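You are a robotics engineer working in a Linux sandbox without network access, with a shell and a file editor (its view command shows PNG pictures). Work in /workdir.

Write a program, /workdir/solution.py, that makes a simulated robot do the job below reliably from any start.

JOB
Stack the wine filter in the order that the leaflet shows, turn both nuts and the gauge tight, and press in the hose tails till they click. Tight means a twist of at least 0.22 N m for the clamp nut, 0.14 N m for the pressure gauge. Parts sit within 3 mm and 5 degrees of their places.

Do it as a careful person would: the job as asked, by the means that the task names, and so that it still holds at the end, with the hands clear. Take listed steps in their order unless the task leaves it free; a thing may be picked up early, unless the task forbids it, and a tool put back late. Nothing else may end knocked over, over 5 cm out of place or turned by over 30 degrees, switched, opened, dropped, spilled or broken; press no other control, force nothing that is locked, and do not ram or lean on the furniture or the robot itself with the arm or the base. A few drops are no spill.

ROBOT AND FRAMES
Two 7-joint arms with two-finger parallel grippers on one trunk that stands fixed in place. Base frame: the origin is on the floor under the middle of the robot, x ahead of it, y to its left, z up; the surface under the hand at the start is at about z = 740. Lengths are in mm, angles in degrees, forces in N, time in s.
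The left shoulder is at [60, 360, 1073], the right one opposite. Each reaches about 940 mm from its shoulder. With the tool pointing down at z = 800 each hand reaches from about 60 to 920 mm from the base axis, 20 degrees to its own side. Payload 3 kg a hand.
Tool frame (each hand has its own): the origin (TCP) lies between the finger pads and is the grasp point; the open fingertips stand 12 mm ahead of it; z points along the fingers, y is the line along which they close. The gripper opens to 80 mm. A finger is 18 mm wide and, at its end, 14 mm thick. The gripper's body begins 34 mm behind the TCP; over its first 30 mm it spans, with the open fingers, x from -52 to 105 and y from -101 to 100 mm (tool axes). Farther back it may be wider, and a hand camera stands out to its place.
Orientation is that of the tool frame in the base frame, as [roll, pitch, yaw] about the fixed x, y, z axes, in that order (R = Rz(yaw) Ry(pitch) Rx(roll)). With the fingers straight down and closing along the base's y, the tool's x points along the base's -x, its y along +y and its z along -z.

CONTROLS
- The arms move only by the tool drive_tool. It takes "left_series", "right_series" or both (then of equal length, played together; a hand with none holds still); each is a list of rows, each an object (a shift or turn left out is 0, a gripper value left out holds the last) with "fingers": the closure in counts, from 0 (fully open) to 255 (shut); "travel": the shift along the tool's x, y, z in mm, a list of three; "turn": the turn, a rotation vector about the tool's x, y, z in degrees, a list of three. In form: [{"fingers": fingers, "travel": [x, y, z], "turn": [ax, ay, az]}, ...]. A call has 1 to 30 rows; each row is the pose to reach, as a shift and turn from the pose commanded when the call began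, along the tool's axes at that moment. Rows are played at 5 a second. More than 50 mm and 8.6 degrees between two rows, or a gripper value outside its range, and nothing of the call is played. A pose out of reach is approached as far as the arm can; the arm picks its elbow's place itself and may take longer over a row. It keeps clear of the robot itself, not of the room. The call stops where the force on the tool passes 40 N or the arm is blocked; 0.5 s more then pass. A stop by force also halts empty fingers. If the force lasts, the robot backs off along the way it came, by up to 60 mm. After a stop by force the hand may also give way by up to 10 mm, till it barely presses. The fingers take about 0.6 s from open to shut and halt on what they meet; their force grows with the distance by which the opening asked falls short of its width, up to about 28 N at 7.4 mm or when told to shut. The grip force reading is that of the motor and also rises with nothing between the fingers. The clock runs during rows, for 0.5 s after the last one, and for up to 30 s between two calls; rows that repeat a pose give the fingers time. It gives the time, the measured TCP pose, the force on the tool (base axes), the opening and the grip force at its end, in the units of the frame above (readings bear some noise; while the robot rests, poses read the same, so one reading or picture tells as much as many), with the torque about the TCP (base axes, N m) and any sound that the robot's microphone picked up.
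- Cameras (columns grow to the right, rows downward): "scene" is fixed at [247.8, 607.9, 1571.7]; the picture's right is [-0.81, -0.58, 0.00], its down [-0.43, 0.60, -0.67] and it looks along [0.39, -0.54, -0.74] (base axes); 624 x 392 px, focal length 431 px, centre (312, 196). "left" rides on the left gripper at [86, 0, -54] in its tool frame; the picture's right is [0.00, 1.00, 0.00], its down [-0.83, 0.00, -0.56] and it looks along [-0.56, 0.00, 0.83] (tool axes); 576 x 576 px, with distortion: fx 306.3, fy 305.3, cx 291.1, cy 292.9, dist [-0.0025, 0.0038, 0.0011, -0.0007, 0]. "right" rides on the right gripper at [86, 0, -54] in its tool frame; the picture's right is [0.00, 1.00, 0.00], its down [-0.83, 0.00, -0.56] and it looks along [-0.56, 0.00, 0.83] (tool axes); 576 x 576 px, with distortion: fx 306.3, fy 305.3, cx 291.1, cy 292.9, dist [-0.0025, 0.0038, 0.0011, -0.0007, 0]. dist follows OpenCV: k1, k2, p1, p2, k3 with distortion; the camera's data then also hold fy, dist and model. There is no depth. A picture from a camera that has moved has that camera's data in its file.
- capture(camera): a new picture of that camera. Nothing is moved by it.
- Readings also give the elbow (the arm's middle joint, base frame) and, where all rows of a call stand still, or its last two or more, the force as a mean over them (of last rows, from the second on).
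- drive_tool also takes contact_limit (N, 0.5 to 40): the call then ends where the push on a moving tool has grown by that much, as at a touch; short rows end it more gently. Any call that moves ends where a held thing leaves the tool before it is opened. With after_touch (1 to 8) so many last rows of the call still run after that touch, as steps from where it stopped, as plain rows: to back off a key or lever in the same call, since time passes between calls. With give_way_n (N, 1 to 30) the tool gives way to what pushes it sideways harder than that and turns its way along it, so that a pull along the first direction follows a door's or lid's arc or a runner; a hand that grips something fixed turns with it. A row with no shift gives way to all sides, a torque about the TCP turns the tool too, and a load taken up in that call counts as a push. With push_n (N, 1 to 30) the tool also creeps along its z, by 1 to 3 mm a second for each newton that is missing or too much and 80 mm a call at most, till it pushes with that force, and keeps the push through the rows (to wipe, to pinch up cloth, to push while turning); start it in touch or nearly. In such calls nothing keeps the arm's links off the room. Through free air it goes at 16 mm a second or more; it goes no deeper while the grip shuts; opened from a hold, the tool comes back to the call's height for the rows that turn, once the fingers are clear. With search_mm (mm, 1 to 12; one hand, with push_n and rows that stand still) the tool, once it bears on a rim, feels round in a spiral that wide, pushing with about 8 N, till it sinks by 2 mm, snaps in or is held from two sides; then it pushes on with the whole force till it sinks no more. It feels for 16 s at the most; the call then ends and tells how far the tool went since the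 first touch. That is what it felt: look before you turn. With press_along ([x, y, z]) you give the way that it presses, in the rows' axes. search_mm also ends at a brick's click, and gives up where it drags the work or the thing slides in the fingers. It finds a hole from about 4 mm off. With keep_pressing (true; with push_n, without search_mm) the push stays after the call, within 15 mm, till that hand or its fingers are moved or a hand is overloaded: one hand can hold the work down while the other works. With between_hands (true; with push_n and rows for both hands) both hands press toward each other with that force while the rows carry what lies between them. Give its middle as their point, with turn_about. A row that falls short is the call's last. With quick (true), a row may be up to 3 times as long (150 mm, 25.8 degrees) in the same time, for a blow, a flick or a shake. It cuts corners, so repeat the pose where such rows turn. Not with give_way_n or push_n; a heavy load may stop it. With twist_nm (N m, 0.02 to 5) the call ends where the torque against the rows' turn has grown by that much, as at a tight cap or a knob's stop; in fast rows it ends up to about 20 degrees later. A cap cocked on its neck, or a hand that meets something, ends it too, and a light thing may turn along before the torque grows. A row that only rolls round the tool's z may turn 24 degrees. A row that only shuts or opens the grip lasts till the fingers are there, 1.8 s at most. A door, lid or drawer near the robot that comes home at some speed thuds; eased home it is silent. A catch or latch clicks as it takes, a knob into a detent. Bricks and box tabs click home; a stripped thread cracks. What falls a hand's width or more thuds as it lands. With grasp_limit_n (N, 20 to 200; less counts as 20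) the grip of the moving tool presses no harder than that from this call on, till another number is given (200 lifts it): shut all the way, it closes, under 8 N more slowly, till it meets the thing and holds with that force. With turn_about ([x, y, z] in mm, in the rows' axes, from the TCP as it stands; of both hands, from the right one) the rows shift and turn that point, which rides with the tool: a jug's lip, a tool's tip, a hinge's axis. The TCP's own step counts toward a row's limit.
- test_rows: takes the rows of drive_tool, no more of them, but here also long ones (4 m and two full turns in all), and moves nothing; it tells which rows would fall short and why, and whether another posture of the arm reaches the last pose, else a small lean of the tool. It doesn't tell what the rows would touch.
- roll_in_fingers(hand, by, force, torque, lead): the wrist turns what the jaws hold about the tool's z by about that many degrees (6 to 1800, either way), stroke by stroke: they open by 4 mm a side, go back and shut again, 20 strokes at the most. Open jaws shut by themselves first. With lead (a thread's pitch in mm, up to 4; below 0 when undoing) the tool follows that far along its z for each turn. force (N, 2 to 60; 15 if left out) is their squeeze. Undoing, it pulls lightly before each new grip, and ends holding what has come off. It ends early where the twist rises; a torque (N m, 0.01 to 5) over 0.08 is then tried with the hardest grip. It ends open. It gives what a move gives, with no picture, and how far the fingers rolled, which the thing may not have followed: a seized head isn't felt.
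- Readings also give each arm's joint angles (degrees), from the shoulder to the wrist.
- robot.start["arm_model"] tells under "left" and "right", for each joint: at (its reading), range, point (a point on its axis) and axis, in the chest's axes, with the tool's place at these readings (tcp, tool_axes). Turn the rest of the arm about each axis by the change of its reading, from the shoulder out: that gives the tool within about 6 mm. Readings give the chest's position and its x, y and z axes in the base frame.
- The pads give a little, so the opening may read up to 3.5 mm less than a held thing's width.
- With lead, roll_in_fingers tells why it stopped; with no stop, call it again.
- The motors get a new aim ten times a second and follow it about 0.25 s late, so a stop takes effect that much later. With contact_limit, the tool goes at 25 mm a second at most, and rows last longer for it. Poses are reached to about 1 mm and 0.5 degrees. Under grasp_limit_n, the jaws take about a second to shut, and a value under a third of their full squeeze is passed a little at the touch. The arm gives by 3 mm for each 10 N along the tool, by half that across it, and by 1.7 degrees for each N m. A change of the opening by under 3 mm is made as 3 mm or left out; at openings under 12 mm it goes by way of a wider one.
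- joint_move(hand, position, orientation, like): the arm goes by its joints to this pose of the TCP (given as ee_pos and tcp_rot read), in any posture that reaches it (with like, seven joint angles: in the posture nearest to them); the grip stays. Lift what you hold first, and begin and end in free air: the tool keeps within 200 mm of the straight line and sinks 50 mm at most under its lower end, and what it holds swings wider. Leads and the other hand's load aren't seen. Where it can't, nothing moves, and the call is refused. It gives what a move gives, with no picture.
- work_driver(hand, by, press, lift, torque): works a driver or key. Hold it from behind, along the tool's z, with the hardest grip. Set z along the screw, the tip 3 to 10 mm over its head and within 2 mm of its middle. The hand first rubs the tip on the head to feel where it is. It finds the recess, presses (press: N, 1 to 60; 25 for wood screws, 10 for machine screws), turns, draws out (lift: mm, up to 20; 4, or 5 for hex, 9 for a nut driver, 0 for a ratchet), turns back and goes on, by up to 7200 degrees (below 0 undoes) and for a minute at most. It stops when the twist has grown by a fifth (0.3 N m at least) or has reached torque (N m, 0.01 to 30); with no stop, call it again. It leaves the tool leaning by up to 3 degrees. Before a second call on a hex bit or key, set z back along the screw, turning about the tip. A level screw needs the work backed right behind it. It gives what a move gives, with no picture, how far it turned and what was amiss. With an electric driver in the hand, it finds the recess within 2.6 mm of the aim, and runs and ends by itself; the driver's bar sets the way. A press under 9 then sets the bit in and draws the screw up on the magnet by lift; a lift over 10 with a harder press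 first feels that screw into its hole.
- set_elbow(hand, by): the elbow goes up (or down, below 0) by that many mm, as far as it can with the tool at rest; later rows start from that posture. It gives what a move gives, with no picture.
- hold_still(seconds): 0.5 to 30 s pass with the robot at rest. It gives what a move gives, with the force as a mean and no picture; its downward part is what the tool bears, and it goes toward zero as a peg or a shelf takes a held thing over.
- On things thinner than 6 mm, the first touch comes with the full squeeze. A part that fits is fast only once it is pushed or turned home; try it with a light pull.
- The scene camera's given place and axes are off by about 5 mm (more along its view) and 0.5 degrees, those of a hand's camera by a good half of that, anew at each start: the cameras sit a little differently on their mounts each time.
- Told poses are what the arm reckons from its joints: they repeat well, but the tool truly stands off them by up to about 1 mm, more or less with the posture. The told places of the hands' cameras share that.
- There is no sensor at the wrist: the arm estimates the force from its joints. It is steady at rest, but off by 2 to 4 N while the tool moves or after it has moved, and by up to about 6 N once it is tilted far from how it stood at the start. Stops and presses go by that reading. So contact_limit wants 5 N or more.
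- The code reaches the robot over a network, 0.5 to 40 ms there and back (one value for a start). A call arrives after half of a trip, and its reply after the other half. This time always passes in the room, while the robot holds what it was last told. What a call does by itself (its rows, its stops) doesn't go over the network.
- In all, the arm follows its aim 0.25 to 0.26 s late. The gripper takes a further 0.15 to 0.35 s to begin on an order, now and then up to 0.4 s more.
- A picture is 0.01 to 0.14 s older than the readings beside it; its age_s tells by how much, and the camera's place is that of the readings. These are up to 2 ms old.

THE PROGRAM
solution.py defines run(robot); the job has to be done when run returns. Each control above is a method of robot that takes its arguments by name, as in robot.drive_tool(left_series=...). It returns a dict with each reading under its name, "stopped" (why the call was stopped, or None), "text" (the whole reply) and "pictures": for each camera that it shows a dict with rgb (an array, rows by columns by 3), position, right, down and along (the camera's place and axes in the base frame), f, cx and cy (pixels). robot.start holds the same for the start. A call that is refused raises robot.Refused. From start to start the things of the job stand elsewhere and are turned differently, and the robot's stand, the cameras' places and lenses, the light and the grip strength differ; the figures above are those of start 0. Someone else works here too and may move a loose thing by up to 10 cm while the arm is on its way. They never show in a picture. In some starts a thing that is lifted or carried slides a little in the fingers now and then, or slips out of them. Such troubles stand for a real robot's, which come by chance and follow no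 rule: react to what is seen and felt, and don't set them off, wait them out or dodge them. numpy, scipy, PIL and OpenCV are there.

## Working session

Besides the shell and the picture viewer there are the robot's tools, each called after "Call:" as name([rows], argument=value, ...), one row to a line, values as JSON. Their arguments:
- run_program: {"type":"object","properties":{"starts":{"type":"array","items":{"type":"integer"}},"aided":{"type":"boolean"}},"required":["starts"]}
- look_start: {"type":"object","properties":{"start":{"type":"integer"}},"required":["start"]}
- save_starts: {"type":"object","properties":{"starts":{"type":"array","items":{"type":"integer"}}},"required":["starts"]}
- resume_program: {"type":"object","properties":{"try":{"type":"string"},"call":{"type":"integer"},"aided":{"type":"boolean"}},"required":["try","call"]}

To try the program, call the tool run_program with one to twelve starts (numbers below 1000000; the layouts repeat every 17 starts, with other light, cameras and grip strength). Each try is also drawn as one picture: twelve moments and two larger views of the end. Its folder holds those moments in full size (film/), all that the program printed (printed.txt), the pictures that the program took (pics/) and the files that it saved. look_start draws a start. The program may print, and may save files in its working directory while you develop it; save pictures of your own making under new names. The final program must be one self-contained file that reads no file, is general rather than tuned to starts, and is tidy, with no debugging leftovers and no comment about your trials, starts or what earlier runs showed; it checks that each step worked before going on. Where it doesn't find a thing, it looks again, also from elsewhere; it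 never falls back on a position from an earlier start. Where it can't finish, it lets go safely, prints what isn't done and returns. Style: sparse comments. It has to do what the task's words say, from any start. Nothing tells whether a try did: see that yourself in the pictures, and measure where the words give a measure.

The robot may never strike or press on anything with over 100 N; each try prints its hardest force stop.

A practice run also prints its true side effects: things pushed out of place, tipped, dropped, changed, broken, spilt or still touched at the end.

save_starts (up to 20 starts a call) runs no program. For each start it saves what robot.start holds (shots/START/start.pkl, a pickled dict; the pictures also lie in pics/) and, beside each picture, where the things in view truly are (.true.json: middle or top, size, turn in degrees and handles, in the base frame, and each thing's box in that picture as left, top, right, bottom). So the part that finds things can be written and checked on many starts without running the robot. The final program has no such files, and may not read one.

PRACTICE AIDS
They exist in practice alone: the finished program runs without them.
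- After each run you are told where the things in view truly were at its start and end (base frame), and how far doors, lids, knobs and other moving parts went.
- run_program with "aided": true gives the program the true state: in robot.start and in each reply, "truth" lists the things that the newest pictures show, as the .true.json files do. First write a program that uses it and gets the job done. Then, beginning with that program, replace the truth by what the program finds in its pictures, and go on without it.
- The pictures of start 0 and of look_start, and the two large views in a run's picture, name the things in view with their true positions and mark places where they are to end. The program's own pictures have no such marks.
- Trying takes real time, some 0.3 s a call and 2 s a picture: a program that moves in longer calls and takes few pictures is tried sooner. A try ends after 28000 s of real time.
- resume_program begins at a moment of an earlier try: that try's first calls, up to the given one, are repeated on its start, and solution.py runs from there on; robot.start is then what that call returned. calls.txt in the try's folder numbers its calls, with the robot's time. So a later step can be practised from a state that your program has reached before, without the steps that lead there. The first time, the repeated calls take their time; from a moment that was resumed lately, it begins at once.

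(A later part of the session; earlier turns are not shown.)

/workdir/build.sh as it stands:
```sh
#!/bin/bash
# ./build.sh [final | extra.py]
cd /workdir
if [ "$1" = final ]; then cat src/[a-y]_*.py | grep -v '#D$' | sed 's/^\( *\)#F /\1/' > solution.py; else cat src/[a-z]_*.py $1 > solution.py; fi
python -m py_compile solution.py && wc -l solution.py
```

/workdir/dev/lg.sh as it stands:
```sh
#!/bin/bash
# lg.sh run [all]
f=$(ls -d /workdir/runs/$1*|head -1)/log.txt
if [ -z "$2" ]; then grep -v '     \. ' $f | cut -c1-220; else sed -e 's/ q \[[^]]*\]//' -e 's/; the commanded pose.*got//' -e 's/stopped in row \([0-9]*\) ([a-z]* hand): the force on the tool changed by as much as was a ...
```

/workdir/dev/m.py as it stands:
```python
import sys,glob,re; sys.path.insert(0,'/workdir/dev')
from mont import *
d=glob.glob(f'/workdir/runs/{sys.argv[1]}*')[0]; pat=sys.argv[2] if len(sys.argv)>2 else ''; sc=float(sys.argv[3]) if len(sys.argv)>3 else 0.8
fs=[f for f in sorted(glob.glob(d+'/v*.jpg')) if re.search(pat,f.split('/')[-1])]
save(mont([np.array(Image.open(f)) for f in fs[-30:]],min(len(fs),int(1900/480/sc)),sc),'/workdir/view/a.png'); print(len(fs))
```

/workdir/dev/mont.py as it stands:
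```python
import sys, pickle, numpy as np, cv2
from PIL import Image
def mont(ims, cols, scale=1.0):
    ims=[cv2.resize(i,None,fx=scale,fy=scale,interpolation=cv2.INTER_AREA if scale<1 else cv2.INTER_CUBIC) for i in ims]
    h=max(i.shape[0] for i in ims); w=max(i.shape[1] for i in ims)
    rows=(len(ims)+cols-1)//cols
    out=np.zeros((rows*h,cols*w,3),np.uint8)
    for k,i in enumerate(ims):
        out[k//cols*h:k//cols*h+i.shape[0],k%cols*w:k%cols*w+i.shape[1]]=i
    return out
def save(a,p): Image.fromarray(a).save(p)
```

Call:
run_program(starts=[0,3])

```text
start 0: the program ran to its end; ended at 5 s after 2 calls; force stops 0; side effects: none; picture: runs/020_start0/film.png
truly, at the start (base frame, mm): white filter disc middle [601.0, -385.0, 759.0], turned -90.0 degrees; blue filter plate middle [548.0, 311.0, 747.0], turned 15.0 degrees; white filter disc middle [664.0, -350.0, 759.0], turned -90.0 degrees; yellow filter plate middle [762.0, 24.0, 747.0], turned -90.0 degrees; black filter disc middle [601.0, -455.0, 759.0], turned -90.0 degrees; blue filter plate middle [542.0, 131.0, 747.0], turned 38.0 degrees; brown filter disc middle [601.0, -315.0, 759.0], turned -90.0 degrees; yellow filter plate middle [731.0, 376.0, 747.0], turned -104.0 degrees; brown filter disc middle [664.0, -420.0, 759.0], turned -90.0 degrees; head plate middle [796.0, -181.0, 753.0], turned -95.0 degrees; spacer middle [742.0, -420.0, 753.0], turned -162.0 degrees; spacer middle [854.0, -355.0, 748.0], turned 146.0 degrees; clamp nut middle [616.0, -611.0, 750.0], turned 69.0 degrees; clamp nut middle [508.0, -421.0, 750.0], turned -66.0 degrees; pressure gauge middle [746.0, -517.0, 760.0], turned 180.0 degrees; red hose tail middle [520.0, -287.0, 751.0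], turned 16.0 degrees
truly, at the end (base frame, mm): white filter disc middle [601.0, -385.0, 759.0], turned -90.0 degrees; white filter disc middle [664.0, -350.0, 759.0], turned -90.0 degrees; yellow filter plate middle [762.0, 24.0, 747.0], turned -90.0 degrees; black filter disc middle [601.0, -455.0, 759.0], turned -90.0 degrees; blue filter plate middle [542.0, 131.0, 747.0], turned 38.0 degrees; brown filter disc middle [601.0, -315.0, 759.0], turned -90.0 degrees; yellow filter plate middle [731.0, 376.0, 747.0], turned -104.0 degrees; brown filter disc middle [664.0, -420.0, 759.0], turned -90.0 degrees; head plate middle [796.0, -181.0, 753.0], turned -95.0 degrees; spacer middle [742.0, -420.0, 753.0], turned -162.0 degrees; spacer middle [854.0, -355.0, 748.0], turned 146.0 degrees; clamp nut middle [616.0, -611.0, 750.0], turned 69.0 degrees; clamp nut middle [508.0, -421.0, 750.0], turned -66.0 degrees; pressure gauge middle [746.0, -517.0, 760.0], turned 180.0 degrees; red hose tail middle [520.0, -287.0, 751.0], turned 16.0 degrees; green hose tail middle [859.0, -481.0, 751.0], turned 108.0 degrees
Traceback (most recent call last):
  File "solution.py", line 1564, in run
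    job.run()
    ~~~~~~~^^
  File "solution.py", line 1551, in run
    if not resume(self):  #D
           ~~~~~~^^^^^^
  File "solution.py", line 1642, in resume
    if job.robot.start["time"] < 1: return False
       ^^^^^^^^^
AttributeError: 'Job' object has no attribute 'robot'

Not done: white disc, blue plate, white disc, yellow plate, black disc, blue plate, brown disc, yellow plate, brown disc, head plate, spacer, spacer, nut, nut, gauge, red tail, green tail

start 3: the program ran to its end; ended at 5 s after 2 calls; force stops 0; side effects: none; picture: runs/020_start3/film.png
truly, at the start (base frame, mm): white filter disc middle [551.0, -235.0, 759.0], turned -90.0 degrees; blue filter plate middle [686.0, 463.0, 747.0], turned 1.0 degrees; white filter disc middle [621.0, -193.0, 759.0], turned -94.0 degrees; yellow filter plate middle [436.0, 287.0, 747.0], turned -103.0 degrees; black filter disc middle [551.0, -305.0, 759.0], turned -90.0 degrees; blue filter plate middle [626.0, 292.0, 747.0], turned -27.0 degrees; brown filter disc middle [555.0, -163.0, 759.0], turned -86.0 degrees; yellow filter plate middle [768.0, 616.0, 747.0], turned -148.0 degrees; brown filter disc middle [621.0, -267.0, 759.0], turned -92.0 degrees; head plate middle [554.0, -52.0, 753.0], turned -8.0 degrees; spacer middle [718.0, 4.0, 748.0], turned 41.0 degrees; spacer middle [331.0, -75.0, 748.0], turned -62.0 degrees; clamp nut middle [839.0, -131.0, 750.0], turned 106.0 degrees; clamp nut middle [447.0, -287.0, 750.0], turned 65.0 degrees; pressure gauge middle [684.0, -350.0, 759.0], turned 1.0 degrees; red hose tail middle [850.0, -278.0, 751.0], turned -137.0 degrees
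truly, at the end (base frame, mm): white filter disc middle [551.0, -235.0, 759.0], turned -90.0 degrees; blue filter plate middle [686.0, 463.0, 747.0], turned 1.0 degrees; white filter disc middle [621.0, -193.0, 759.0], turned -94.0 degrees; yellow filter plate middle [436.0, 287.0, 747.0], turned -103.0 degrees; black filter disc middle [551.0, -305.0, 759.0], turned -90.0 degrees; blue filter plate middle [626.0, 292.0, 747.0], turned -27.0 degrees; brown filter disc middle [555.0, -163.0, 759.0], turned -86.0 degrees; yellow filter plate middle [768.0, 616.0, 747.0], turned -148.0 degrees; brown filter disc middle [621.0, -267.0, 759.0], turned -92.0 degrees; head plate middle [554.0, -52.0, 753.0], turned -8.0 degrees; spacer middle [718.0, 4.0, 748.0], turned 41.0 degrees; clamp nut middle [839.0, -131.0, 750.0], turned 106.0 degrees; clamp nut middle [447.0, -287.0, 750.0], turned 65.0 degrees; pressure gauge middle [684.0, -350.0, 759.0], turned 1.0 degrees; red hose tail middle [850.0, -278.0, 751.0], turned -137.0 degrees; green hose tail middle [911.0, -95.0, 751.0], turned -4.0 degrees
Traceback (most recent call last):
  File "solution.py", line 1564, in run
    job.run()
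    ~~~~~~~^^
  File "solution.py", line 1551, in run
    if not resume(self):  #D
           ~~~~~~^^^^^^
  File "solution.py", line 1642, in resume
    if job.robot.start["time"] < 1: return False
       ^^^^^^^^^
AttributeError: 'Job' object has no attribute 'robot'

Not done: white disc, blue plate, white disc, yellow plate, black disc, blue plate, brown disc, yellow plate, brown disc, head plate, spacer, spacer, nut, nut, gauge, red tail, green tail
```

```bash
cd /workdir; sed -i 's/job.robot.start\["time"\]/job.left.robot.start["time"]/' src/z_dev.py; ./build.sh; python -m pyflakes solution.py 2>&1 | head; which pylint flake8 ruff
```

```text
1652 solution.py
python3.13: No module named pyflakeswhich: no pylint in (/usr/local/sbin:/usr/local/bin:/usr/sbin:/usr/bin:/sbin:/bin)
which: no flake8 in (/usr/local/sbin:/usr/local/bin:/usr/sbin:/usr/bin:/sbin:/bin)
which: no ruff in (/usr/local/sbin:/usr/local/bin:/usr/sbin:/usr/bin:/sbin:/bin)
```

Call:
run_program(starts=[0])

```text
start 0: the program ran to its end; ended at 1159 s after 501 calls; force stops 0; side effects: none; picture: runs/021_start0/film.png
truly, at the start (base frame, mm): white filter disc middle [601.0, -385.0, 759.0], turned -90.0 degrees; blue filter plate middle [548.0, 311.0, 747.0], turned 15.0 degrees; white filter disc middle [664.0, -350.0, 759.0], turned -90.0 degrees; yellow filter plate middle [762.0, 24.0, 747.0], turned -90.0 degrees; black filter disc middle [601.0, -455.0, 759.0], turned -90.0 degrees; blue filter plate middle [542.0, 131.0, 747.0], turned 38.0 degrees; brown filter disc middle [601.0, -315.0, 759.0], turned -90.0 degrees; yellow filter plate middle [731.0, 376.0, 747.0], turned -104.0 degrees; brown filter disc middle [664.0, -420.0, 759.0], turned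 -90.0 degrees; head plate middle [796.0, -181.0, 753.0], turned -95.0 degrees; spacer middle [742.0, -420.0, 753.0], turned -162.0 degrees; spacer middle [854.0, -355.0, 748.0], turned 146.0 degrees; clamp nut middle [616.0, -611.0, 750.0], turned 69.0 degrees; clamp nut middle [508.0, -421.0, 750.0], turned -66.0 degrees; pressure gauge middle [746.0, -517.0, 760.0], turned 180.0 degrees; red hose tail middle [520.0, -287.0, 751.0], turned 16.0 degrees
truly, at the end (base frame, mm): blue filter plate middle [663.0, -50.0, 809.0], turned -90.0 degrees; yellow filter plate middle [663.0, -50.0, 824.0], turned -90.0 degrees; blue filter plate middle [663.0, -50.0, 779.0], turned 90.0 degrees; brown filter disc middle [662.0, -50.0, 829.0], turned -90.0 degrees; yellow filter plate middle [663.0, -50.0, 794.0], turned -90.0 degrees; head plate middle [662.0, -50.0, 845.0], turned -90.0 degrees; spacer middle [663.0, 15.0, 854.0], turned -174.0 degrees; spacer middle [662.0, -115.0, 854.0], turned -155.0 degrees; clamp nut middle [663.0, 15.0, 872.0], turned 34.0 degrees; clamp nut middle [662.0, -115.0, 872.0], turned -105.0 degrees; pressure gauge middle [662.0, -50.0, 869.0], turned -10.0 degrees; red hose tail middle [598.0, 2.0, 784.0], turned 112.0 degrees; green hose tail middle [598.0, -102.0, 785.0], turned -121.0 degrees
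something is in the way of the green tail; looking again
The filter is assembled.
```

```bash
cd /workdir; dev/lg.sh 021 | grep -v "^\S*     [a-z]" | cut -c1-200 | head -230
```

```text
[28|46] calibrated left [-1.14 -1.16  2.81] [-0.12  0.   -0.09] base [662.81 -49.71 739.83]r[ 0.06 -0.01 -0.  ] [0.78 0.86 0.69 0.8  0.79]
[39|69] calibrated right [-0.28 -0.4   0.07] [-0.09  0.02 -0.44] base [662.82 -48.91 740.17]r[-0.   -0.09  0.15] [0.84 0.87 0.77 0.85 0.79]
[39|69] world: leaflet [879. -12. 744.]r[ -3.4  -59.93  -5.89] tray [ 691.4  -383.56  738.92]r[-0.02 -0.01  0.09]
[39|69] checkpoint 39 0
[40|80] PLAN white disc [ 664.39 -348.77  759.25] 12.81 (right [ 664.39 -348.77  770.7 ]y90.0l[0. 0.] 47 9 [662.76 -48.91 785.17]y30.2l[-0.   -0.09]) stopover None
[45|88]   sized white disc [ 664.28 -348.88  758.94] slope 0.29 [0.8  0.91]
[45|88]   laid [ 664.28 -349.01  759.14] [0.81 0.9 ]
[51|97]   in hand [-0.18  0.12 -0.02] [-0.3  -0.44 -0.  ] 0.65 0 1
[51|97]   base [662.93 -49.02 739.94]r[-0.03 -0.04  0.16] moved [ 0.1  -0.11 -0.22] [0.89] 318.80
[53|99]   in hand [-0.06  0.05  0.02] [-0.05 -0.17 -0.  ] 0.81 0 1
[53|99]   base [662.55 -49.04 740.37]r[-0.02  0.01  0.21] moved [-0.37 -0.03  0.43] [0.68] 182.40
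[56|102]   over [-0.13  0.04  5.02] [ 0.31  0.17 -0.11]
[57|104]   down [0.27 0.54 3.72] [ 0.23  0.12 -0.11]
[60|107]   base [662.65 -49.09 740.13]r[-0.03 -0.03  0.18] moved [ 0.1  -0.04 -0.24] [0.85] 221.80
[60|107]   bare 0.00
[60|107]   placed [ 0.47 -0.02 -1.75] [0.7  0.43 0.  ] [0.92 0.89] ([1.] [1.])
[60|107] checkpoint 60 1
[61|108] PLAN blue plate [541.21 129.91 747.4 ] 6.15 (right [541.21 129.91 754.5 ]y24.7l[0. 0.] 58 9 [662.62 -49.06 786.43]y75.0l[-0.03 -0.03]) stopover None
[66|113]   sized blue plate [541.93 132.49 747.74] slope 0.46 [0.91 0.86]
[66|113]   laid [541.92 132.5  747.7 ] [0.91 0.86]
[71|121]   in hand [ 0.03  0.04 -0.12] [-0.27 -0.2  -0.09] 0.75 0 1
[71|121]   base [663.03 -49.26 740.01]r[-0.03 -0.03  0.18] moved [ 0.38 -0.18 -0.12] [0.8] 181.40
[73|123]   in hand [-0.    0.01 -0.  ] [-0.03  0.01  0.  ] 0.74 0 1
[73|123]   base [662.74 -48.95 740.07]r[-0.02 -0.    0.15] moved [-0.29  0.32  0.06] [0.79] 167.20
[77|127]   over [0.26 0.03 2.75] [-0.18 -0.03 -0.28]
[78|133]   down [0.36 0.23 0.55] [ 0.19  0.18 -0.08]
[81|136]   base [662.89 -48.92 740.29]r[-0.   -0.02  0.26] moved [0.15 0.03 0.21] [0.8] 214.00
[81|136]   placed [ 0.38 -0.24  0.17] [-0.37 -0.18 -0.23] [0.83 0.83] ([0.86] [1.])
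[81|136] checkpoint 81 2
[82|137] PLAN white disc [ 600.91 -384.17  759.25] 11.15 (right [ 600.91 -384.17  770.7 ]y105.0l[0. 0.] 47 9 [662.87 -48.92 800.29]y45.3l[-0.   -0.02]) stopover None
[87|144]   sized white disc [ 601.11 -384.41  759.4 ] slope 0.50 [0.82 0.85]
[87|144]   laid [ 601.11 -384.26  759.22] [0.79 0.85]
[93|153]   in hand [-1.29 -0.02  0.14] [-0.13  0.45  0.01] 0.56 0 1
[93|153]   base [663.06 -49.07 740.1 ]r[-0.04 -0.04  0.26] moved [ 0.17 -0.15 -0.19] [0.85] 219.50
[95|155]   in hand [ 0.65  0.07 -0.01] [-0.31 -1.01  0.  ] 0.76 0 1
[95|155]   base [662.77 -49.09 740.51]r[-0.12  0.    0.18] moved [-0.29 -0.02  0.41] [0.74] 161.40
[103|162]   over [-0.23  0.14  2.43] [-0.05 -0.07 -0.08]
[104|164]   down [-0.13  0.14  3.23] [0.23 0.07 0.02]
[107|167]   base [662.9  -48.96 740.28]r[-0.04 -0.03  0.24] moved [ 0.12  0.13 -0.23] [0.79] 210.80
[107|167]   bare 0.00
[107|167]   placed [ 0.47  0.25 -0.28] [0.61 0.55 0.  ] [0.99 0.98] ([0.86] [1.])
[107|167] checkpoint 107 3
[108|168] PLAN yellow plate [731.3  375.77 747.4 ] 8.40 (left [731.3  375.77 754.5 ]y-88.6l[0. 0.] 58 9 [662.86 -48.92 801.58]y-74.6l[-0.04 -0.03]) stopover None
[114|178]   sized yellow plate [731.42 376.15 747.46] slope 0.92 [0.8 0.8]
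[114|178]   laid [731.41 376.21 747.52] [0.77 0.81]
[119|187]   in hand [ 0.35  0.13 -0.02] [ 0.21 -0.18  0.04] 0.71 0 1
[119|187]   base [663.04 -49.52 740.26]r[ 0.   -0.02  0.03] moved [ 0.14 -0.56 -0.03] [0.79] 179.50
[121|188]   in hand [-0.    0.01  0.  ] [0.01 0.01 0.02] 0.71 0 1
[121|188]   base [663.05 -49.57 740.07]r[-0.01 -0.01 -0.  ] moved [ 0.01 -0.05 -0.19] [0.73] 167.60
[124|191]   over [-0.13  0.02  3.87] [ 0.05 -0.06  0.18]
[125|198]   down [-0.23 -0.28  0.27] [-0.51  0.1  -0.12]
[128|201]   base [662.84 -49.98 740.22]r[-0.02  0.02 -0.04] moved [-0.21 -0.41  0.15] [0.72] 202.40
[128|201]   placed [-0.34  0.1   0.02] [-0.3  -0.02  0.19] [0.78 0.78] ([0.73] [1.])
[128|201] checkpoint 128 4
[129|202] PLAN black disc [ 601.61 -454.5   759.25] 10.27 (right [ 601.61 -454.5   770.7 ]y30.0l[0. 0.] 47 9 [662.86 -49.95 815.22]y45.0l[-0.02  0.02]) stopover None
[135|213]   sized black disc [ 600.93 -454.52  758.8 ] slope 4.12 [0.8  0.67]
[135|213]   laid [ 601.53 -454.16  759.19] [0.85 0.78]
[141|222]   in hand [-0.8   0.05 -0.19] [ 0.23 -0.04  0.  ] 0.66 0 1
[141|222]   base [662.93 -49.16 740.18]r[-0.02 -0.04  0.19] moved [ 0.09  0.81 -0.04] [0.83] 206.90
[143|224]   in hand [ 0.09 -0.02  0.14] [-0.01 -0.64 -0.  ] 0.66 0 1
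[143|224]   base [662.85 -49.11 740.52]r[-0.08  0.    0.15] moved [-0.08  0.05  0.34] [0.74] 159.10
[146|226]   over [ 0.08 -0.05  4.27] [-0.04  0.08  0.15]
[147|228]   down [ 0.88 -0.35  4.27] [-0.04  0.08  0.15]
[150|231]   base [662.56 -49.03 740.4 ]r[-0.02 -0.02  0.19] moved [-0.29  0.08 -0.12] [0.8] 194.60
[150|231]   bare 0.02
[150|231]   placed [-0.91  0.57  2.18] [-1.83 -1.47 -0.  ] [0.61 0.73] ([0.68] [1.])
[150|231] checkpoint 150 5
[151|232] PLAN blue plate [547.43 312.78 747.4 ] 11.70 (left [547.43 312.78 754.5 ]y29.8l[0. 0.] 58 9 [662.54 -48.99 816.7 ]y-74.6l[-0.02 -0.02]) stopover None
[157|240]   sized blue plate [547.76 311.38 747.51] slope 0.39 [0.81 0.83]
[157|240]   laid [547.75 311.35 747.52] [0.81 0.83]
[162|250]   in hand [0.13 0.15 0.  ] [ 0.13 -0.28  0.45] 0.72 0 1
[162|250]   base [662.92 -49.26 740.27]r[-0.   -0.01 -0.03] moved [ 0.36 -0.23 -0.12] [0.78] 174.20
[164|252]   in hand [-0.01 -0.02  0.  ] [ 0.09  0.03 -0.01] 0.70 0 1
[164|252]   base [662.98 -49.72 740.13]r[-0.02 -0.   -0.11] moved [ 0.06 -0.46 -0.14] [0.74] 162.30
[172|260]   over [-0.77 -0.05  1.69] [0.09 0.04 0.05]
[173|264]   down [ 0.33 -0.35 -0.11] [-0.22  0.06 -0.05]
[176|268]   base [662.91 -49.56 740.11]r[-0.03 -0.   -0.03] moved [-0.07  0.16 -0.02] [0.71] 190.20
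[176|268]   placed [-0.    0.07  0.72] [-0.14 -0.53  0.71] [0.75 0.75] ([0.78] [1.])
[176|268] checkpoint 176 6
[177|269] PLAN brown disc [ 664.89 -418.62  759.25] 9.77 (right [ 664.89 -418.62  770.7 ]y30.0l[0. 0.] 47 9 [662.91 -49.52 830.11]y45.0l[-0.03 -0.  ]) stopover None
[183|281]   sized brown disc [ 664.05 -419.3   759.96] slope 0.62 [0.73 0.8 ]
[183|281]   laid [ 664.47 -419.07  759.34] [0.68 0.85]
[189|289]   in hand [ 1.48  0.04 -0.37] [-0.36 -3.31 -0.05] 0.67 0 1
[189|289]   base [663.03 -48.9  740.04]r[-0.02 -0.04  0.2 ] moved [ 0.13  0.66 -0.08] [0.81] 194.20
[191|291]   in hand [ 0.13  0.01 -0.1 ] [-0.03 -0.16 -0.01] 0.73 0 1
[191|291]   base [662.68 -48.98 740.42]r[-0.05  0.01  0.22] moved [-0.36 -0.08  0.38] [0.73] 162.80
[194|294]   over [-0.2  -0.17  4.43] [ 0.02 -0.15 -0.1 ]
[195|296]   down [ 0.2  -0.07  4.73] [ 0.38 -0.07 -0.11]
[198|298]   base [662.72 -48.9  740.24]r[ 0.02 -0.03  0.13] moved [ 0.04  0.08 -0.17] [0.8] 183.30
[198|298]   bare 0.00
[198|298]   placed [ 0.77 -0.11 -0.05] [ 0.99  0.01 -0.  ] [0.94 0.87] ([0.81] [1.])
[198|298] checkpoint 198 7
[199|299] PLAN yellow plate [761.15  23.66 747.4 ] 23.24 (left [761.15  23.66 754.58]y-105.3l[-9.65  2.64] 58 4 [662.68 -48.93 831.62]y-105.0l[-9.64  2.56]) stopover None
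[205|311]   sized yellow plate [762.1   24.6  747.59] slope 0.21 [0.92 0.84]
[205|311]   laid [762.11  24.59 747.56] [0.93 0.83]
[211|319]   in hand [-0.3   0.13  0.28] [ 0.   -0.49  0.  ] 0.62 6 7
[211|319]   base [663.26 -49.5  740.24]r[0.01 0.01 0.13] moved [ 0.54 -0.59 -0.01] [0.69] 102.60
[213|321]   in hand [ 0.11 -0.   -0.1 ] [ 0.02  0.01 -0.04] 0.69 0 1
[213|321]   base [663.34 -49.41 740.24]r[-0.    0.    0.11] moved [0.08 0.09 0.  ] [0.67] 73.00
[218|326]   over [ 0.14 -0.24  2.47] [ 0.15 -0.01 -0.06]
[219|330]   down [ 0.04 -0.34 -0.43] [-0.36  0.02 -0.14]
[222|333]   base [662.96 -49.81 739.96]r[-0.03 -0.01 -0.02] moved [-0.38 -0.4  -0.28] [0.67] 154.50
[222|333]   placed [-0.24 -0.08 -0.24] [ 0.32  0.21 -0.03] [0.84 0.84] ([0.44] [1.])
[222|333] checkpoint 222 8
[223|334] PLAN brown disc [ 601.06 -313.62  759.25] 10.43 (right [ 601.06 -313.62  770.7 ]y45.0l[0. 0.] 47 9 [662.94 -49.76 844.96]y45.0l[-0.03 -0.01]) stopover None
[229|346]   sized brown disc [ 601.45 -313.9   758.93] slope 0.44 [0.81 0.84]
[229|346]   laid [ 601.33 -314.03  759.18] [0.79 0.83]
[235|354]   in hand [-1.02 -0.15 -0.02] [ 0.03  0.43 -0.  ] 0.71 0 1
[235|354]   base [662.79 -49.02 739.98]r[-0.03 -0.03  0.2 ] moved [-0.18  0.78  0.01] [0.83] 183.00
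[237|356]   in hand [-0.27 -0.07  0.45] [-0.08 -1.04 -0.  ] 0.75 0 1
[237|356]   base [662.77 -49.   740.42]r[-0.04  0.01  0.16] moved [-0.02  0.02  0.45] [0.73] 161.10
[245|363]   over [-0.5  -0.51  1.76] [0.2  0.03 0.14]
[246|365]   down [-0.   -0.01  4.36] [0.2  0.03 0.14]
[249|368]   base [662.55 -49.08 740.45]r[-0.   -0.02  0.13] moved [-0.21 -0.08  0.02] [0.8] 173.10
[249|368]   bare 0.01
[249|368]   placed [-0.34 -0.04  0.81] [-1.06 -0.66 -0.  ] [0.84 0.83] ([0.81] [1.])
[249|368] checkpoint 249 9
[250|369] PLAN head plate [ 795.94 -179.58  752.85] 7.75 (right [ 795.94 -179.58  767.5 ]y30.0l[0. 0.] 23.80 9 [662.52 -49.07 859.75]y34.8l[-0.   -0.02]) stopover None
[255|374]   sized head plate [ 795.88 -180.2   752.76] slope 0.67 [0.81 0.6 ]
[255|374]   laid [ 795.81 -180.21  752.86] [0.79 0.59]
[260|381]   in hand [-0.19  0.   -0.33] [-0.06 -0.05 -0.12] 0.58 0 1
[260|381]   base [662.53 -48.97 740.34]r[-0.02 -0.02  0.16] moved [-0.02  0.11 -0.1 ] [0.83] 185.30
[262|383]   in hand [ 0.01  0.02 -0.04] [-0.04 -0.03  0.  ] 0.56 0 1
[262|383]   base [662.71 -48.76 740.32]r[ 0.   -0.03  0.15] moved [ 0.17  0.21 -0.02] [0.83] 174.40
[265|386]   over [-0.09  0.32  4.27] [-0.16 -0.36 -0.11]
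[266|390]   down [-0.19  0.52  0.17] [ 0.01 -0.25 -0.11]
[269|393]   base [662.63 -48.98 740.36]r[-0.03 -0.02  0.14] moved [-0.08 -0.22  0.04] [0.81] 167.50
[269|393]   placed [ 0.43 -0.11 -0.23] [-0.38  0.21  0.19] [0.63 0.63] ([0.93] [1.])
[269|393] checkpoint 269 10
[270|394] PLAN spacer [ 744.21 -418.82  752.9 ] 10.48 (right [ 744.21 -418.82  760.  ]y45.0l[0. 0.] 22 9 [662.43  16.08 861.43]y30.1l[-0.03 -0.02]) stopover None
[275|407]   sized spacer [ 742.05 -418.58  753.26] slope 0.74 [0.91 0.91]
[275|407]   laid [ 742.13 -418.5   752.99] [0.9  0.89]
[280|415]   in hand [-0.77  0.02  0.  ] [-0.06 -1.3  -0.  ] 0.68 0 1
[280|415]   base [662.7  -48.91 740.26]r[ 0.02 -0.03  0.17] moved [ 0.07  0.07 -0.1 ] [0.8] 146.80
[282|416]   in hand [-0.09 -0.01  0.03] [ 0.06 -0.19  0.01] 0.61 0 1
[282|416]   base [663.1  -48.84 740.05]r[ 0.01 -0.01  0.23] moved [ 0.4   0.07 -0.2 ] [0.78] 139.70
[286|420]   over [-0.26 -0.03  2.96] [-0.05 -0.12 -0.03]
[287|424]   down [ 0.24 -0.23  0.06] [-0.29  0.08 -0.13]
[290|426]   base [662.88 -48.79 739.98]r[ 0.01 -0.01  0.19] moved [-0.22  0.05 -0.07] [0.78] 140.60
[290|426]   placed [-0.25 -0.13 -0.14] [-0.24 -0.01 -0.  ] [0.65 0.65] ([0.64] [1.])
[290|426] checkpoint 290 11
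[291|427] PLAN spacer [ 855.04 -352.85  747.9 ] 10.32 (right [ 855.04 -352.85  755.  ]y30.0l[ 5.   -8.66] 22 9 [ 663.09 -113.8   861.07]y90.2l[10.01  0.03]) stopover None
[296|436]   sized spacer [ 854.47 -353.74  748.42] slope 0.34 [0.82 0.77]
[296|436]   laid [ 854.77 -353.55  748.06] [0.81 0.76]
[301|444]   in hand [-0.35  0.06 -0.68] [-0.15 -0.97  0.12] 0.60 0 1
[301|444]   base [662.95 -49.57 740.22]r[ 0.03 -0.01  0.06] moved [ 0.07 -0.78  0.23] [0.72] 161.20
[303|446]   in hand [-0.09  0.01  0.04] [-0.1  -0.18  0.07] 0.61 0 1
[303|446]   base [662.94 -49.65 740.52]r[ 0.03 -0.02  0.13] moved [-0.01 -0.08  0.3 ] [0.68] 161.10
[306|449]   over [ 0.05 -0.17  4.08] [ 0.1   0.1  -0.05]
[307|452]   down [-0.45  0.73 -0.12] [ 0.3  -0.    0.04]
[310|455]   base [663.14 -49.92 740.91]r[-0.01  0.02  0.27] moved [ 0.2  -0.28  0.39] [0.68] 158.70
[310|455]   placed [-0.05  0.26  0.21] [0.43 0.23 0.  ] [0.36 0.36 0.21 0.18 0.18 0.22 0.12 0.19 0.16 0.15] ([0.67] [1.])
[310|455] checkpoint 310 12
[311|456] PLAN nut [ 617.21 -609.6   750.  ] 1.79 (right [ 617.21 -609.6   757.  ]y15.0l[0. 0.] 33 9 [662.89  15.09 887.5 ]y30.3l[-0.01  0.02]) stopover None
[316|464]   sized nut [ 617.67 -609.8   749.83] slope 0.69 [0.77 0.74]
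[316|464]   laid [ 617.49 -609.86  749.99] [0.76 0.74]
[321|473]   in hand [ 0.23  0.02 -0.66] [ 0.04 -0.29  0.  ] 0.67 0 1
[321|473]   base [662.9  -48.92 740.47]r[ 0.   -0.04  0.14] moved [-0.24  1.   -0.44] [0.8] 147.70
[323|475]   in hand [ 0.24 -0.04 -0.16] [0.01 0.1  0.  ] 0.68 0 1
[323|475]   base [662.93 -48.5  740.3 ]r[ 0.01 -0.01  0.24] moved [ 0.03  0.42 -0.17] [0.82] 124.60
[326|478]   over [ 0.05 -0.2   4.11] [-0.18  0.02  0.16]
[327|481]   down [ 0.05 -0.5   7.81] [-0.23  0.11  0.06]
[331|485]   base [662.8  -48.73 740.26]r[-0.02 -0.01  0.2 ] moved [-0.13 -0.23 -0.04] [0.83] 150.50
[331|485]   placed [-0.12 -0.13  7.75] [-0.17  0.32  0.  ] [0.16 0.67] ([0.91] [1.])
[352|680]   base [662.72 -48.44 740.18]r[-0.01 -0.01  0.33] moved [-0.08  0.3  -0.08] [0.82] 156.50
[352|680]   placed [-0.23 -0.17  0.11] [-0.46  0.11 -0.  ] [0.68 0.16] ([0.88] [1.])
[352|680] checkpoint 352 13
[353|681] PLAN nut [ 507.93 -420.37  750.  ] 4.66 (right [ 507.93 -420.37  757.  ]y15.0l[-2.59  9.66] 33 9 [ 663.07 -113.41  886.79]y22.8l[-3.89  9.2 ]) stopover None
[358|687]   sized nut [ 508.77 -420.48  749.82] slope 0.61 [0.73 0.72]
[358|687]   laid [ 508.59 -420.46  749.99] [0.73 0.7 ]
[363|695]   in hand [-0.82  0.01  0.17] [-0.04 -0.73 -0.03] 0.64 0 1
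[363|695]   base [662.47 -49.05 740.32]r[-0.    0.    0.25] moved [-0.25 -0.61  0.14] [0.82] 160.10
[365|697]   in hand [-0.27  0.    0.1 ] [-0.   -0.36 -0.  ] 0.68 0 1
[365|697]   base [662.6  -48.65 740.39]r[-0.    0.    0.26] moved [0.13 0.4  0.07] [0.79] 158.10
[368|700]   over [0.07 0.23 4.62] [0.13 0.07 0.02]
[369|702]   down [0.77 0.33 7.02] [0.09 0.16 0.02]
[373|706]   base [662.51 -48.92 740.4 ]r[-0.01 -0.    0.24] moved [-0.09 -0.27  0.01] [0.82] 155.50
[373|706]   placed [ 0.02 -0.14  7.34] [ 0.11  0.2  -0.  ] [0.21 0.69] ([0.92] [1.])
[400|908]   base [662.15 -49.05 740.48]r[-0.01 -0.    0.05] moved [-0.35 -0.12  0.08] [0.8] 155.00
[400|908]   placed [ 0.11 -0.12 -0.46] [-0.29 -0.17 -0.  ] [0.59 0.14] ([0.9] [1.])
[400|908] checkpoint 400 14
[401|908] PLAN gauge [ 747.46 -515.77  760.  ] 19.52 (right [ 747.69 -528.27  760.  ]y91.0l[30.    0.55] 40 9 [662.15 -49.03 886.28]y-179.9l[  0.05 -60.  ]) stopover None
[406|916]   sized gauge [ 746.75 -515.28  760.52] slope 92.02 [0.66 0.45]
[406|916]   laid [ 746.72 -514.44  760.27] [0.54 0.56]
[411|926]   in hand [-2.14 -0.    0.98] [ 0.01 -0.89  0.07] 0.77 0 1
[411|926]   base [662.13 -49.23 740.43]r[ 0.   -0.   -0.05] moved [-0.02 -0.18 -0.05] [0.8] 79.50
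[413|927]   in hand [-0.   -0.    0.08] [-0.    0.12 -0.  ] 0.77 0 1
[413|927]   base not in sight 33.50
[416|930]   over [-0.39 -0.09  4.82] [-0.15 -0.25 -0.08]
[417|932]   down [-0.29  0.71  1.12] [-0.15 -0.25 -0.08]
[421|940]   base [662.   -48.83 740.32]r[-0.   -0.01  0.05] moved [-0.14  0.4  -0.11] [0.8] 156.00
[421|940]   placed [0.34 0.18 2.35] [ 1.62  1.04 -0.  ] [0.57 0.75] ([0.78] [1.])
[442|1059]   base [662.07 -49.32 740.29]r[-0.01 -0.01  0.02] moved [ 0.07 -0.49 -0.03] [0.83] 156.50
[442|1059]   placed [ 0.39  0.15 -1.04] [ 1.61  1.04 -0.  ] [0.75 0.63] ([0.78] [1.])
[442|1059] checkpoint 442 15
[443|1060] PLAN red tail [ 521.96 -288.09  750.8 ] 23.59 (right [ 522.89 -287.72  756.09]y-158.5l[-10.98  27.92] 21.60 9 [595.02   7.55 787.67]y112.5l[-55.43 -22.99]) stopover None
[448|1070]   sized red tail [ 519.17 -286.18  750.8 ] slope 90.10 [0.65 0.68]
[448|1070]   laid [ 519.19 -286.17  750.78] [0.65 0.67]
[453|1079]   in hand [-0.5  -0.28 -1.09] [ 0.04 -1.18  0.32] 0.56 0 1
[453|1079]   base [661.82 -49.05 740.34]r[0.   0.   0.01] moved [-0.26  0.27  0.05] [0.83] 85.00
[455|1081]   in hand [ 0.72 -0.01 -0.02] [-0.01  1.   -0.07] 0.55 0 1
[455|1081]   base [662.43 -48.78 740.39]r[ 0.   -0.    0.16] moved [0.61 0.27 0.04] [0.76] 89.50
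[463|1089]   over [-0.53  0.4   1.93] [ 0.06 -0.17 -0.06]
[464|1091]   down [0.27 0.3  7.33] [ 0.15 -0.13 -0.06]
[465|1092]   pushed [0.17 0.1  6.13] [-0.03 -0.21 -0.06]
[470|1103]   base [662.09 -48.62 740.4 ]r[ 0.03 -0.01  0.07] moved [-0.34  0.15  0.02] [0.79] 125.50
[470|1103]   placed [-0.27 -0.02 -0.12] [0.39 0.68 0.  ] [0.75 0.49] ([0.76] [1.])
[470|1103] checkpoint 470 16
[471|1104] PLAN green tail [ 860.7  -477.67  750.8 ] 32.16 (right [ 860.4  -476.72  756.09]y-72.4l[-28.6   -9.06] 21.60 9 [ 591.85 -100.73  787.76]y-180.0l[  0.09 -60.01]) stopover None
[474|1110] SETBACK something is in the way of the green tail
[477|1116]   base [662.01 -49.06 740.46]r[-0.02  0.   -0.01] moved [-0.08 -0.44  0.05] [0.89] 106.00
[477|1116]   placed [-1.12  0.72 -0.72] [0.93 1.05 0.  ] [0.25 0.11 0.14] ([0.35] [1.])
[477|1116] PLAN green tail [ 859.21 -480.69  750.8 ] 35.70 (right [ 858.91 -479.73  756.05]y107.7l[-42.87 -13.68] 21.60 9 [ 594.37 -105.58  787.87]y60.0l[ 38.95 -22.5 ]) stopover None
[482|1124]   sized green tail [ 859.05 -479.76  751.91] slope 89.85 [0.67 0.59]
[482|1124]   laid [ 858.98 -479.63  750.83] [0.67 0.57]
[487|1133]   in hand [ 0.42 -0.   -0.35] [ 0.01 -0.22 -0.03] 0.68 0 1
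[487|1133]   base [662.17 -50.2  740.21]r[ 0.   -0.   -0.08] moved [ 0.17 -1.14 -0.24] [0.88] 51.50
[489|1135]   in hand [ 0.12  0.05 -0.11] [ 0.    0.06 -0.  ] 0.64 0 1
[489|1135]   base [662.1  -49.92 740.11]r[-0.07 -0.02 -0.1 ] moved [-0.07  0.28 -0.1 ] [0.75] 109.00
[492|1138]   over [0.1  0.1  4.77] [ 0.01 -0.02  0.09]
[493|1140]   down [0.2  0.6  9.17] [ 0.01 -0.02  0.09]
[494|1146]   searched [0.7  1.   5.37] [0.26 0.41 0.29]
[499|1155]   base [662.   -49.16 740.5 ]r[-0.02  0.01  0.  ] moved [-0.11  0.76  0.39] [0.8] 106.00
[499|1155]   placed [-0.13  0.61  0.43] [1.42 0.63 0.  ] [0.75 0.43] ([0.84] [1.])
```

View /workdir/runs/021_start0/film.png

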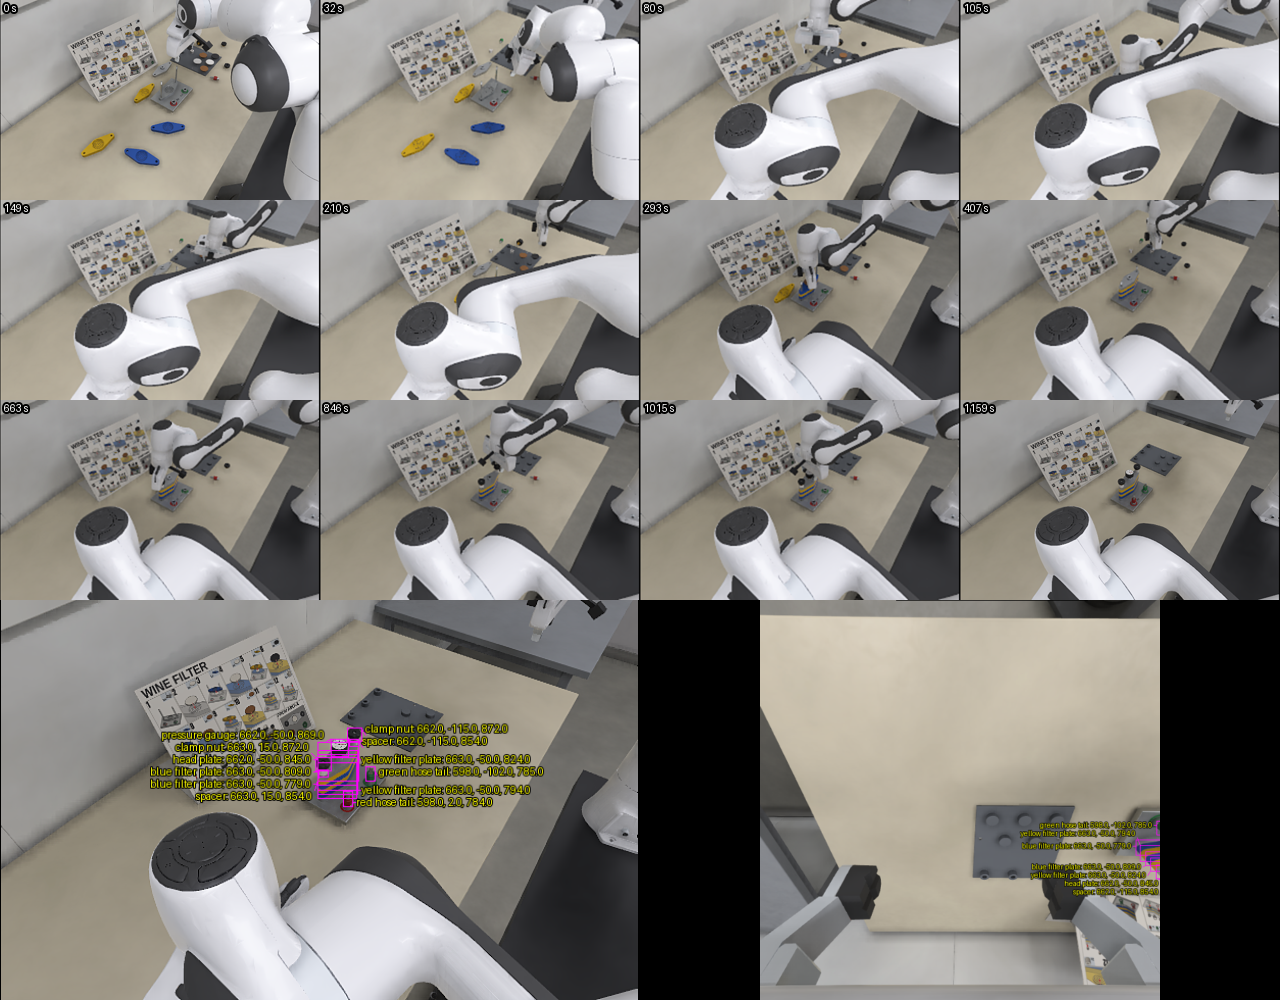

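```bash
cd /workdir/runs/021_start0; ls -la --time-style=full-iso . | awk '{print $7, $9, $5}' | head -70; ls -la --time-style=full-iso ../020_start0 | head; head -5 calls.txt; ls pics | wc -l; du -sh .; df -h /workdir | tail -1
```

```text
  
13:10:00.028931938 . 4096
12:31:06.844833528 .. 4096
00:00:00.000000000 calls.txt 11141
13:09:59.988931936 film 4096
00:00:00.000000000 film.png 1401420
13:09:15.025417497 log.txt 77507
13:09:11.343857704 pics 12288
13:09:15.025417497 printed.txt 82
12:31:06.851653069 solution.py 80317
12:34:21.161136080 state_107.pkl 4319
12:35:11.913472861 state_128.pkl 4309
12:35:56.804505809 state_150.pkl 4299
12:36:48.196497058 state_176.pkl 4289
12:37:33.480208967 state_198.pkl 4279
12:38:25.269030899 state_222.pkl 4269
12:39:13.880453279 state_249.pkl 4259
12:39:53.370369444 state_269.pkl 4250
12:40:49.811346374 state_290.pkl 4240
12:41:38.784856122 state_310.pkl 4230
12:50:21.593100724 state_352.pkl 4220
12:32:23.221932783 state_39.pkl 4347
12:59:36.623673672 state_400.pkl 4210
13:05:36.918019025 state_442.pkl 4200
13:07:17.728610720 state_470.pkl 4189
12:33:00.912830012 state_60.pkl 4338
12:33:38.908502028 state_81.pkl 4329
12:31:52.694234118 v001_28_cal.jpg 34487
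12:31:52.708684788 v002_28_cal.jpg 29815
12:31:52.722810008 v003_28_cal.jpg 35859
12:31:52.737945089 v004_28_cal.jpg 29913
12:31:52.748835464 v005_28_cal.jpg 35691
12:32:13.509104946 v006_39_cal.jpg 44818
12:32:13.536438946 v007_39_cal.jpg 38360
12:32:13.550456316 v008_39_cal.jpg 45355
12:32:13.566156777 v009_39_cal.jpg 39565
12:32:13.579560316 v010_39_cal.jpg 42095
12:32:39.100709401 v011_45_pick.jpg 23656
12:32:48.089265350 v012_51_hover.jpg 46877
12:32:51.935599751 v013_53_hover.jpg 42975
12:33:00.908838339 v014_60_placed.jpg 22065
12:33:09.148790293 v015_66_pick.jpg 35789
12:33:18.330219180 v016_71_hover.jpg 49052
12:33:21.760499133 v017_73_hover.jpg 46200
12:33:38.904839942 v018_81_placed.jpg 39073
12:33:49.472840388 v019_87_pick.jpg 24614
12:33:58.805572930 v020_93_hover.jpg 45211
12:34:01.709688487 v021_95_hover.jpg 45353
12:34:21.160706069 v022_107_placed.jpg 23255
12:34:31.378589368 v023_114_pick.jpg 26479
12:34:41.560842585 v024_119_hover.jpg 40257
12:34:45.230249395 v025_121_hover.jpg 40711
12:35:11.913060070 v026_128_placed.jpg 30430
12:35:27.224844511 v027_135_pick.jpg 23528
12:35:36.038066146 v028_141_hover.jpg 45921
12:35:39.681450982 v029_143_hover.jpg 46985
12:35:56.800845758 v030_150_placed.jpg 25403
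12:36:07.246866088 v031_157_pick.jpg 24911
12:36:19.491218276 v032_162_hover.jpg 40632
12:36:22.989847278 v033_164_hover.jpg 38989
12:36:48.192847926 v034_176_placed.jpg 30727
12:37:02.868848545 v035_183_pick.jpg 22191
12:37:12.512848952 v036_189_hover.jpg 45251
12:37:15.573166089 v037_191_hover.jpg 47640
12:37:33.479671377 v038_198_placed.jpg 25798
12:37:49.056271228 v039_205_pick.jpg 28063
12:37:58.763318291 v040_211_hover.jpg 35559
12:38:03.191512068 v041_213_hover.jpg 35126
12:38:25.268493519 v042_222_placed.jpg 31897
12:38:37.800852549 v043_229_pick.jpg 23717
total 1016
drwxr-xr-x  4 agent agent   4096 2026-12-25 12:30:35.568832209 +0000 .
drwxr-xr-x 34 agent agent   4096 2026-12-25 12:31:06.844833528 +0000 ..
-rw-r--r--  1 agent agent     38 1970-01-01 00:00:00.000000000 +0000 calls.txt
drwxr-xr-x  2 agent agent   4096 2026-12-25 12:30:35.560832209 +0000 film
-rw-r--r--  1 agent agent 927607 1970-01-01 00:00:00.000000000 +0000 film.png
-rw-r--r--  1 agent agent    265 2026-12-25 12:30:30.230156535 +0000 log.txt
drwxr-xr-x  2 agent agent   4096 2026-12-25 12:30:25.250413403 +0000 pics
-rw-r--r--  1 agent agent    548 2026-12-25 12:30:30.230156535 +0000 printed.txt
-rw-r--r--  1 agent agent  80312 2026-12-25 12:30:24.692909025 +0000 solution.py
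1 3.7 s drive_tool
2 5.4 s drive_tool
3 5.5 s capture
4 8.0 s drive_tool
5 8.1 s capture
222
59M	.
/dev/vda        252G  2.0G   80G   3% /
```

```bash
cd /workdir; python dev/m.py 021 'placed' 0.75; dev/lg.sh 021 all | sed -n '/^\[33[0-9]|/,/^\[352|/p' | cut -c1-260 | head -40
```

```text
21
[330|485]     . r drive 4 99  [662.9  16.3 932. ]y22.6l[0.15 0.17] F [-0.5  0.2 -0.5] w 49.10 0.10  
[331|485]   base [662.8  -48.73 740.26]r[-0.02 -0.01  0.2 ] moved [-0.13 -0.23 -0.04] [0.83] 150.50
[331|485]   placed [-0.12 -0.13  7.75] [-0.17  0.32  0.  ] [0.16 0.67] ([0.91] [1.])
[332|486]     . r drive 2   [662.8  15.9 894.3]y22.5l[-0.09 -0.04] F [-0.3 -0.4 -0.7] w 49.10 0.10  
[333|487]     . r drive 2   [662.8  16.4 892.6]y22.6l[-0.05 -0.13] F [-0.2 -0.1 -0.3] w 49.10 0.00  
[334|488]     . r drive 2   [662.8  16.4 889.8]y22.6l[-0.05 -0.13] F [ 0.4 -0.2 -0.1] w 49.10 0.10  
[335|553]     . r roll_ 1  {'by': 1440, 'lead': 1.3, 'torque': 0.32} [662.5  16.3 885.8]y-87.7l[-0.33  0.79] F [-0.1  0.   0.2] w 51.50 0.00  {'fingers rolled': 1010.0, 'strokes': 7}
[336|554]     . r drive 2   [662.2  16.1 891.1]y-87.7l[ 0.3  -0.09] F [-0.4  0.2 -0.1] w 51.50 0.10  
[337|555]     . r drive 2   [662.4  15.9 888.7]y-87.7l[ 0.3  -0.09] F [ 0.   0.1 -0.2] w 51.50 0.10  
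[338|556]     . r drive 2   [662.5  16.3 885. ]y-87.7l[ 0.3  -0.09] F [-0.4 -0.4 -0.1] w 51.50 0.00  
[339|621]     . r roll_ 1  {'by': 1440, 'lead': 1.3, 'torque': 0.32} [662.6  15.4 882.6]y-87.7l[-0.02  0.5 ] F [-0.4  1.1 -1.1] w 51.50 0.00  {'fingers rolled': 900.0, 'strokes': 6}
[340|622]     . r drive 2   [662.3  15.5 888. ]y-87.7l[0.2  0.11] F [-0.1  0.9 -0.5] w 51.50 0.10  
[341|622]     . r drive 2   [662.8  16.7 885.1]y-87.7l[0.2  0.11] F [ 0.1  0.7 -0.3] w 51.50 0.10  
[342|624]     . r drive 2   [662.7  16.8 882.8]y-87.7l[0.2  0.11] F [ 0.1  1.  -0.6] w 51.50 0.00  
[343|624]     . r drive 2   [662.3  15.4 881.2]y-87.7l[0.2  0.11] F [0.4 1.1 0. ] w 51.50 0.00  
[344|625]     . r drive 2   [662.6  16.9 880.1]y-87.7l[0.2  0.11] F [0.3 0.7 0.3] w 51.50 0.20  
[345|626]     . r drive 2   [662.5  16.4 881.3]y-87.7l[0.2  0.11] F [0.3 0.5 0.4] w 51.50 0.00  
[346|663]     . r roll_ 1  {'by': 1440, 'lead': 1.3, 'torque': 0.32} [662.5  16.3 880.3]y21.1l[ 0.05 -0.41] F [ 0.1 -0.2 -0.3] w 51.50 0.00 the twist at the wrist rose to the torque asked for {'fingers rolled': 286.0, 'strokes': 4}
[347|664]     . r drive 2   [662.3  16.5 887.7]y21.1l[-0.32 -0.01] F [-0.6  0.1 -0.1] w 51.50 0.10  
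[348|665]     . r drive 2   [662.3  16.1 884.7]y21.1l[-0.32 -0.01] F [-0.1 -0.3  0.6] w 51.50 0.00  
[349|666]     . r drive 2   [662.5  16.3 882.3]y21.1l[-0.32 -0.01] F [-0.6 -0.5  0.6] w 51.50 0.00  
[350|679]     . r roll_ 1  {'by': 150, 'lead': 1.3, 'torque': 0.32} [662.8  16.5 882.5]y19.3l[-0.03  0.09] F [-0.2 -0.3  0.7] w 50.30 0.10 the twist at the wrist rose to the torque asked for {'fingers rolled': 1.0, 'strokes': 2}
[351|680]     . r drive 4   [662.8  16.2 927.2]y19.4l[-0.03  0.09] F [ 1.   0.7 -0.1] w 50.30 0.10  
[352|680]   base [662.72 -48.44 740.18]r[-0.01 -0.01  0.33] moved [-0.08  0.3  -0.08] [0.82] 156.50
```

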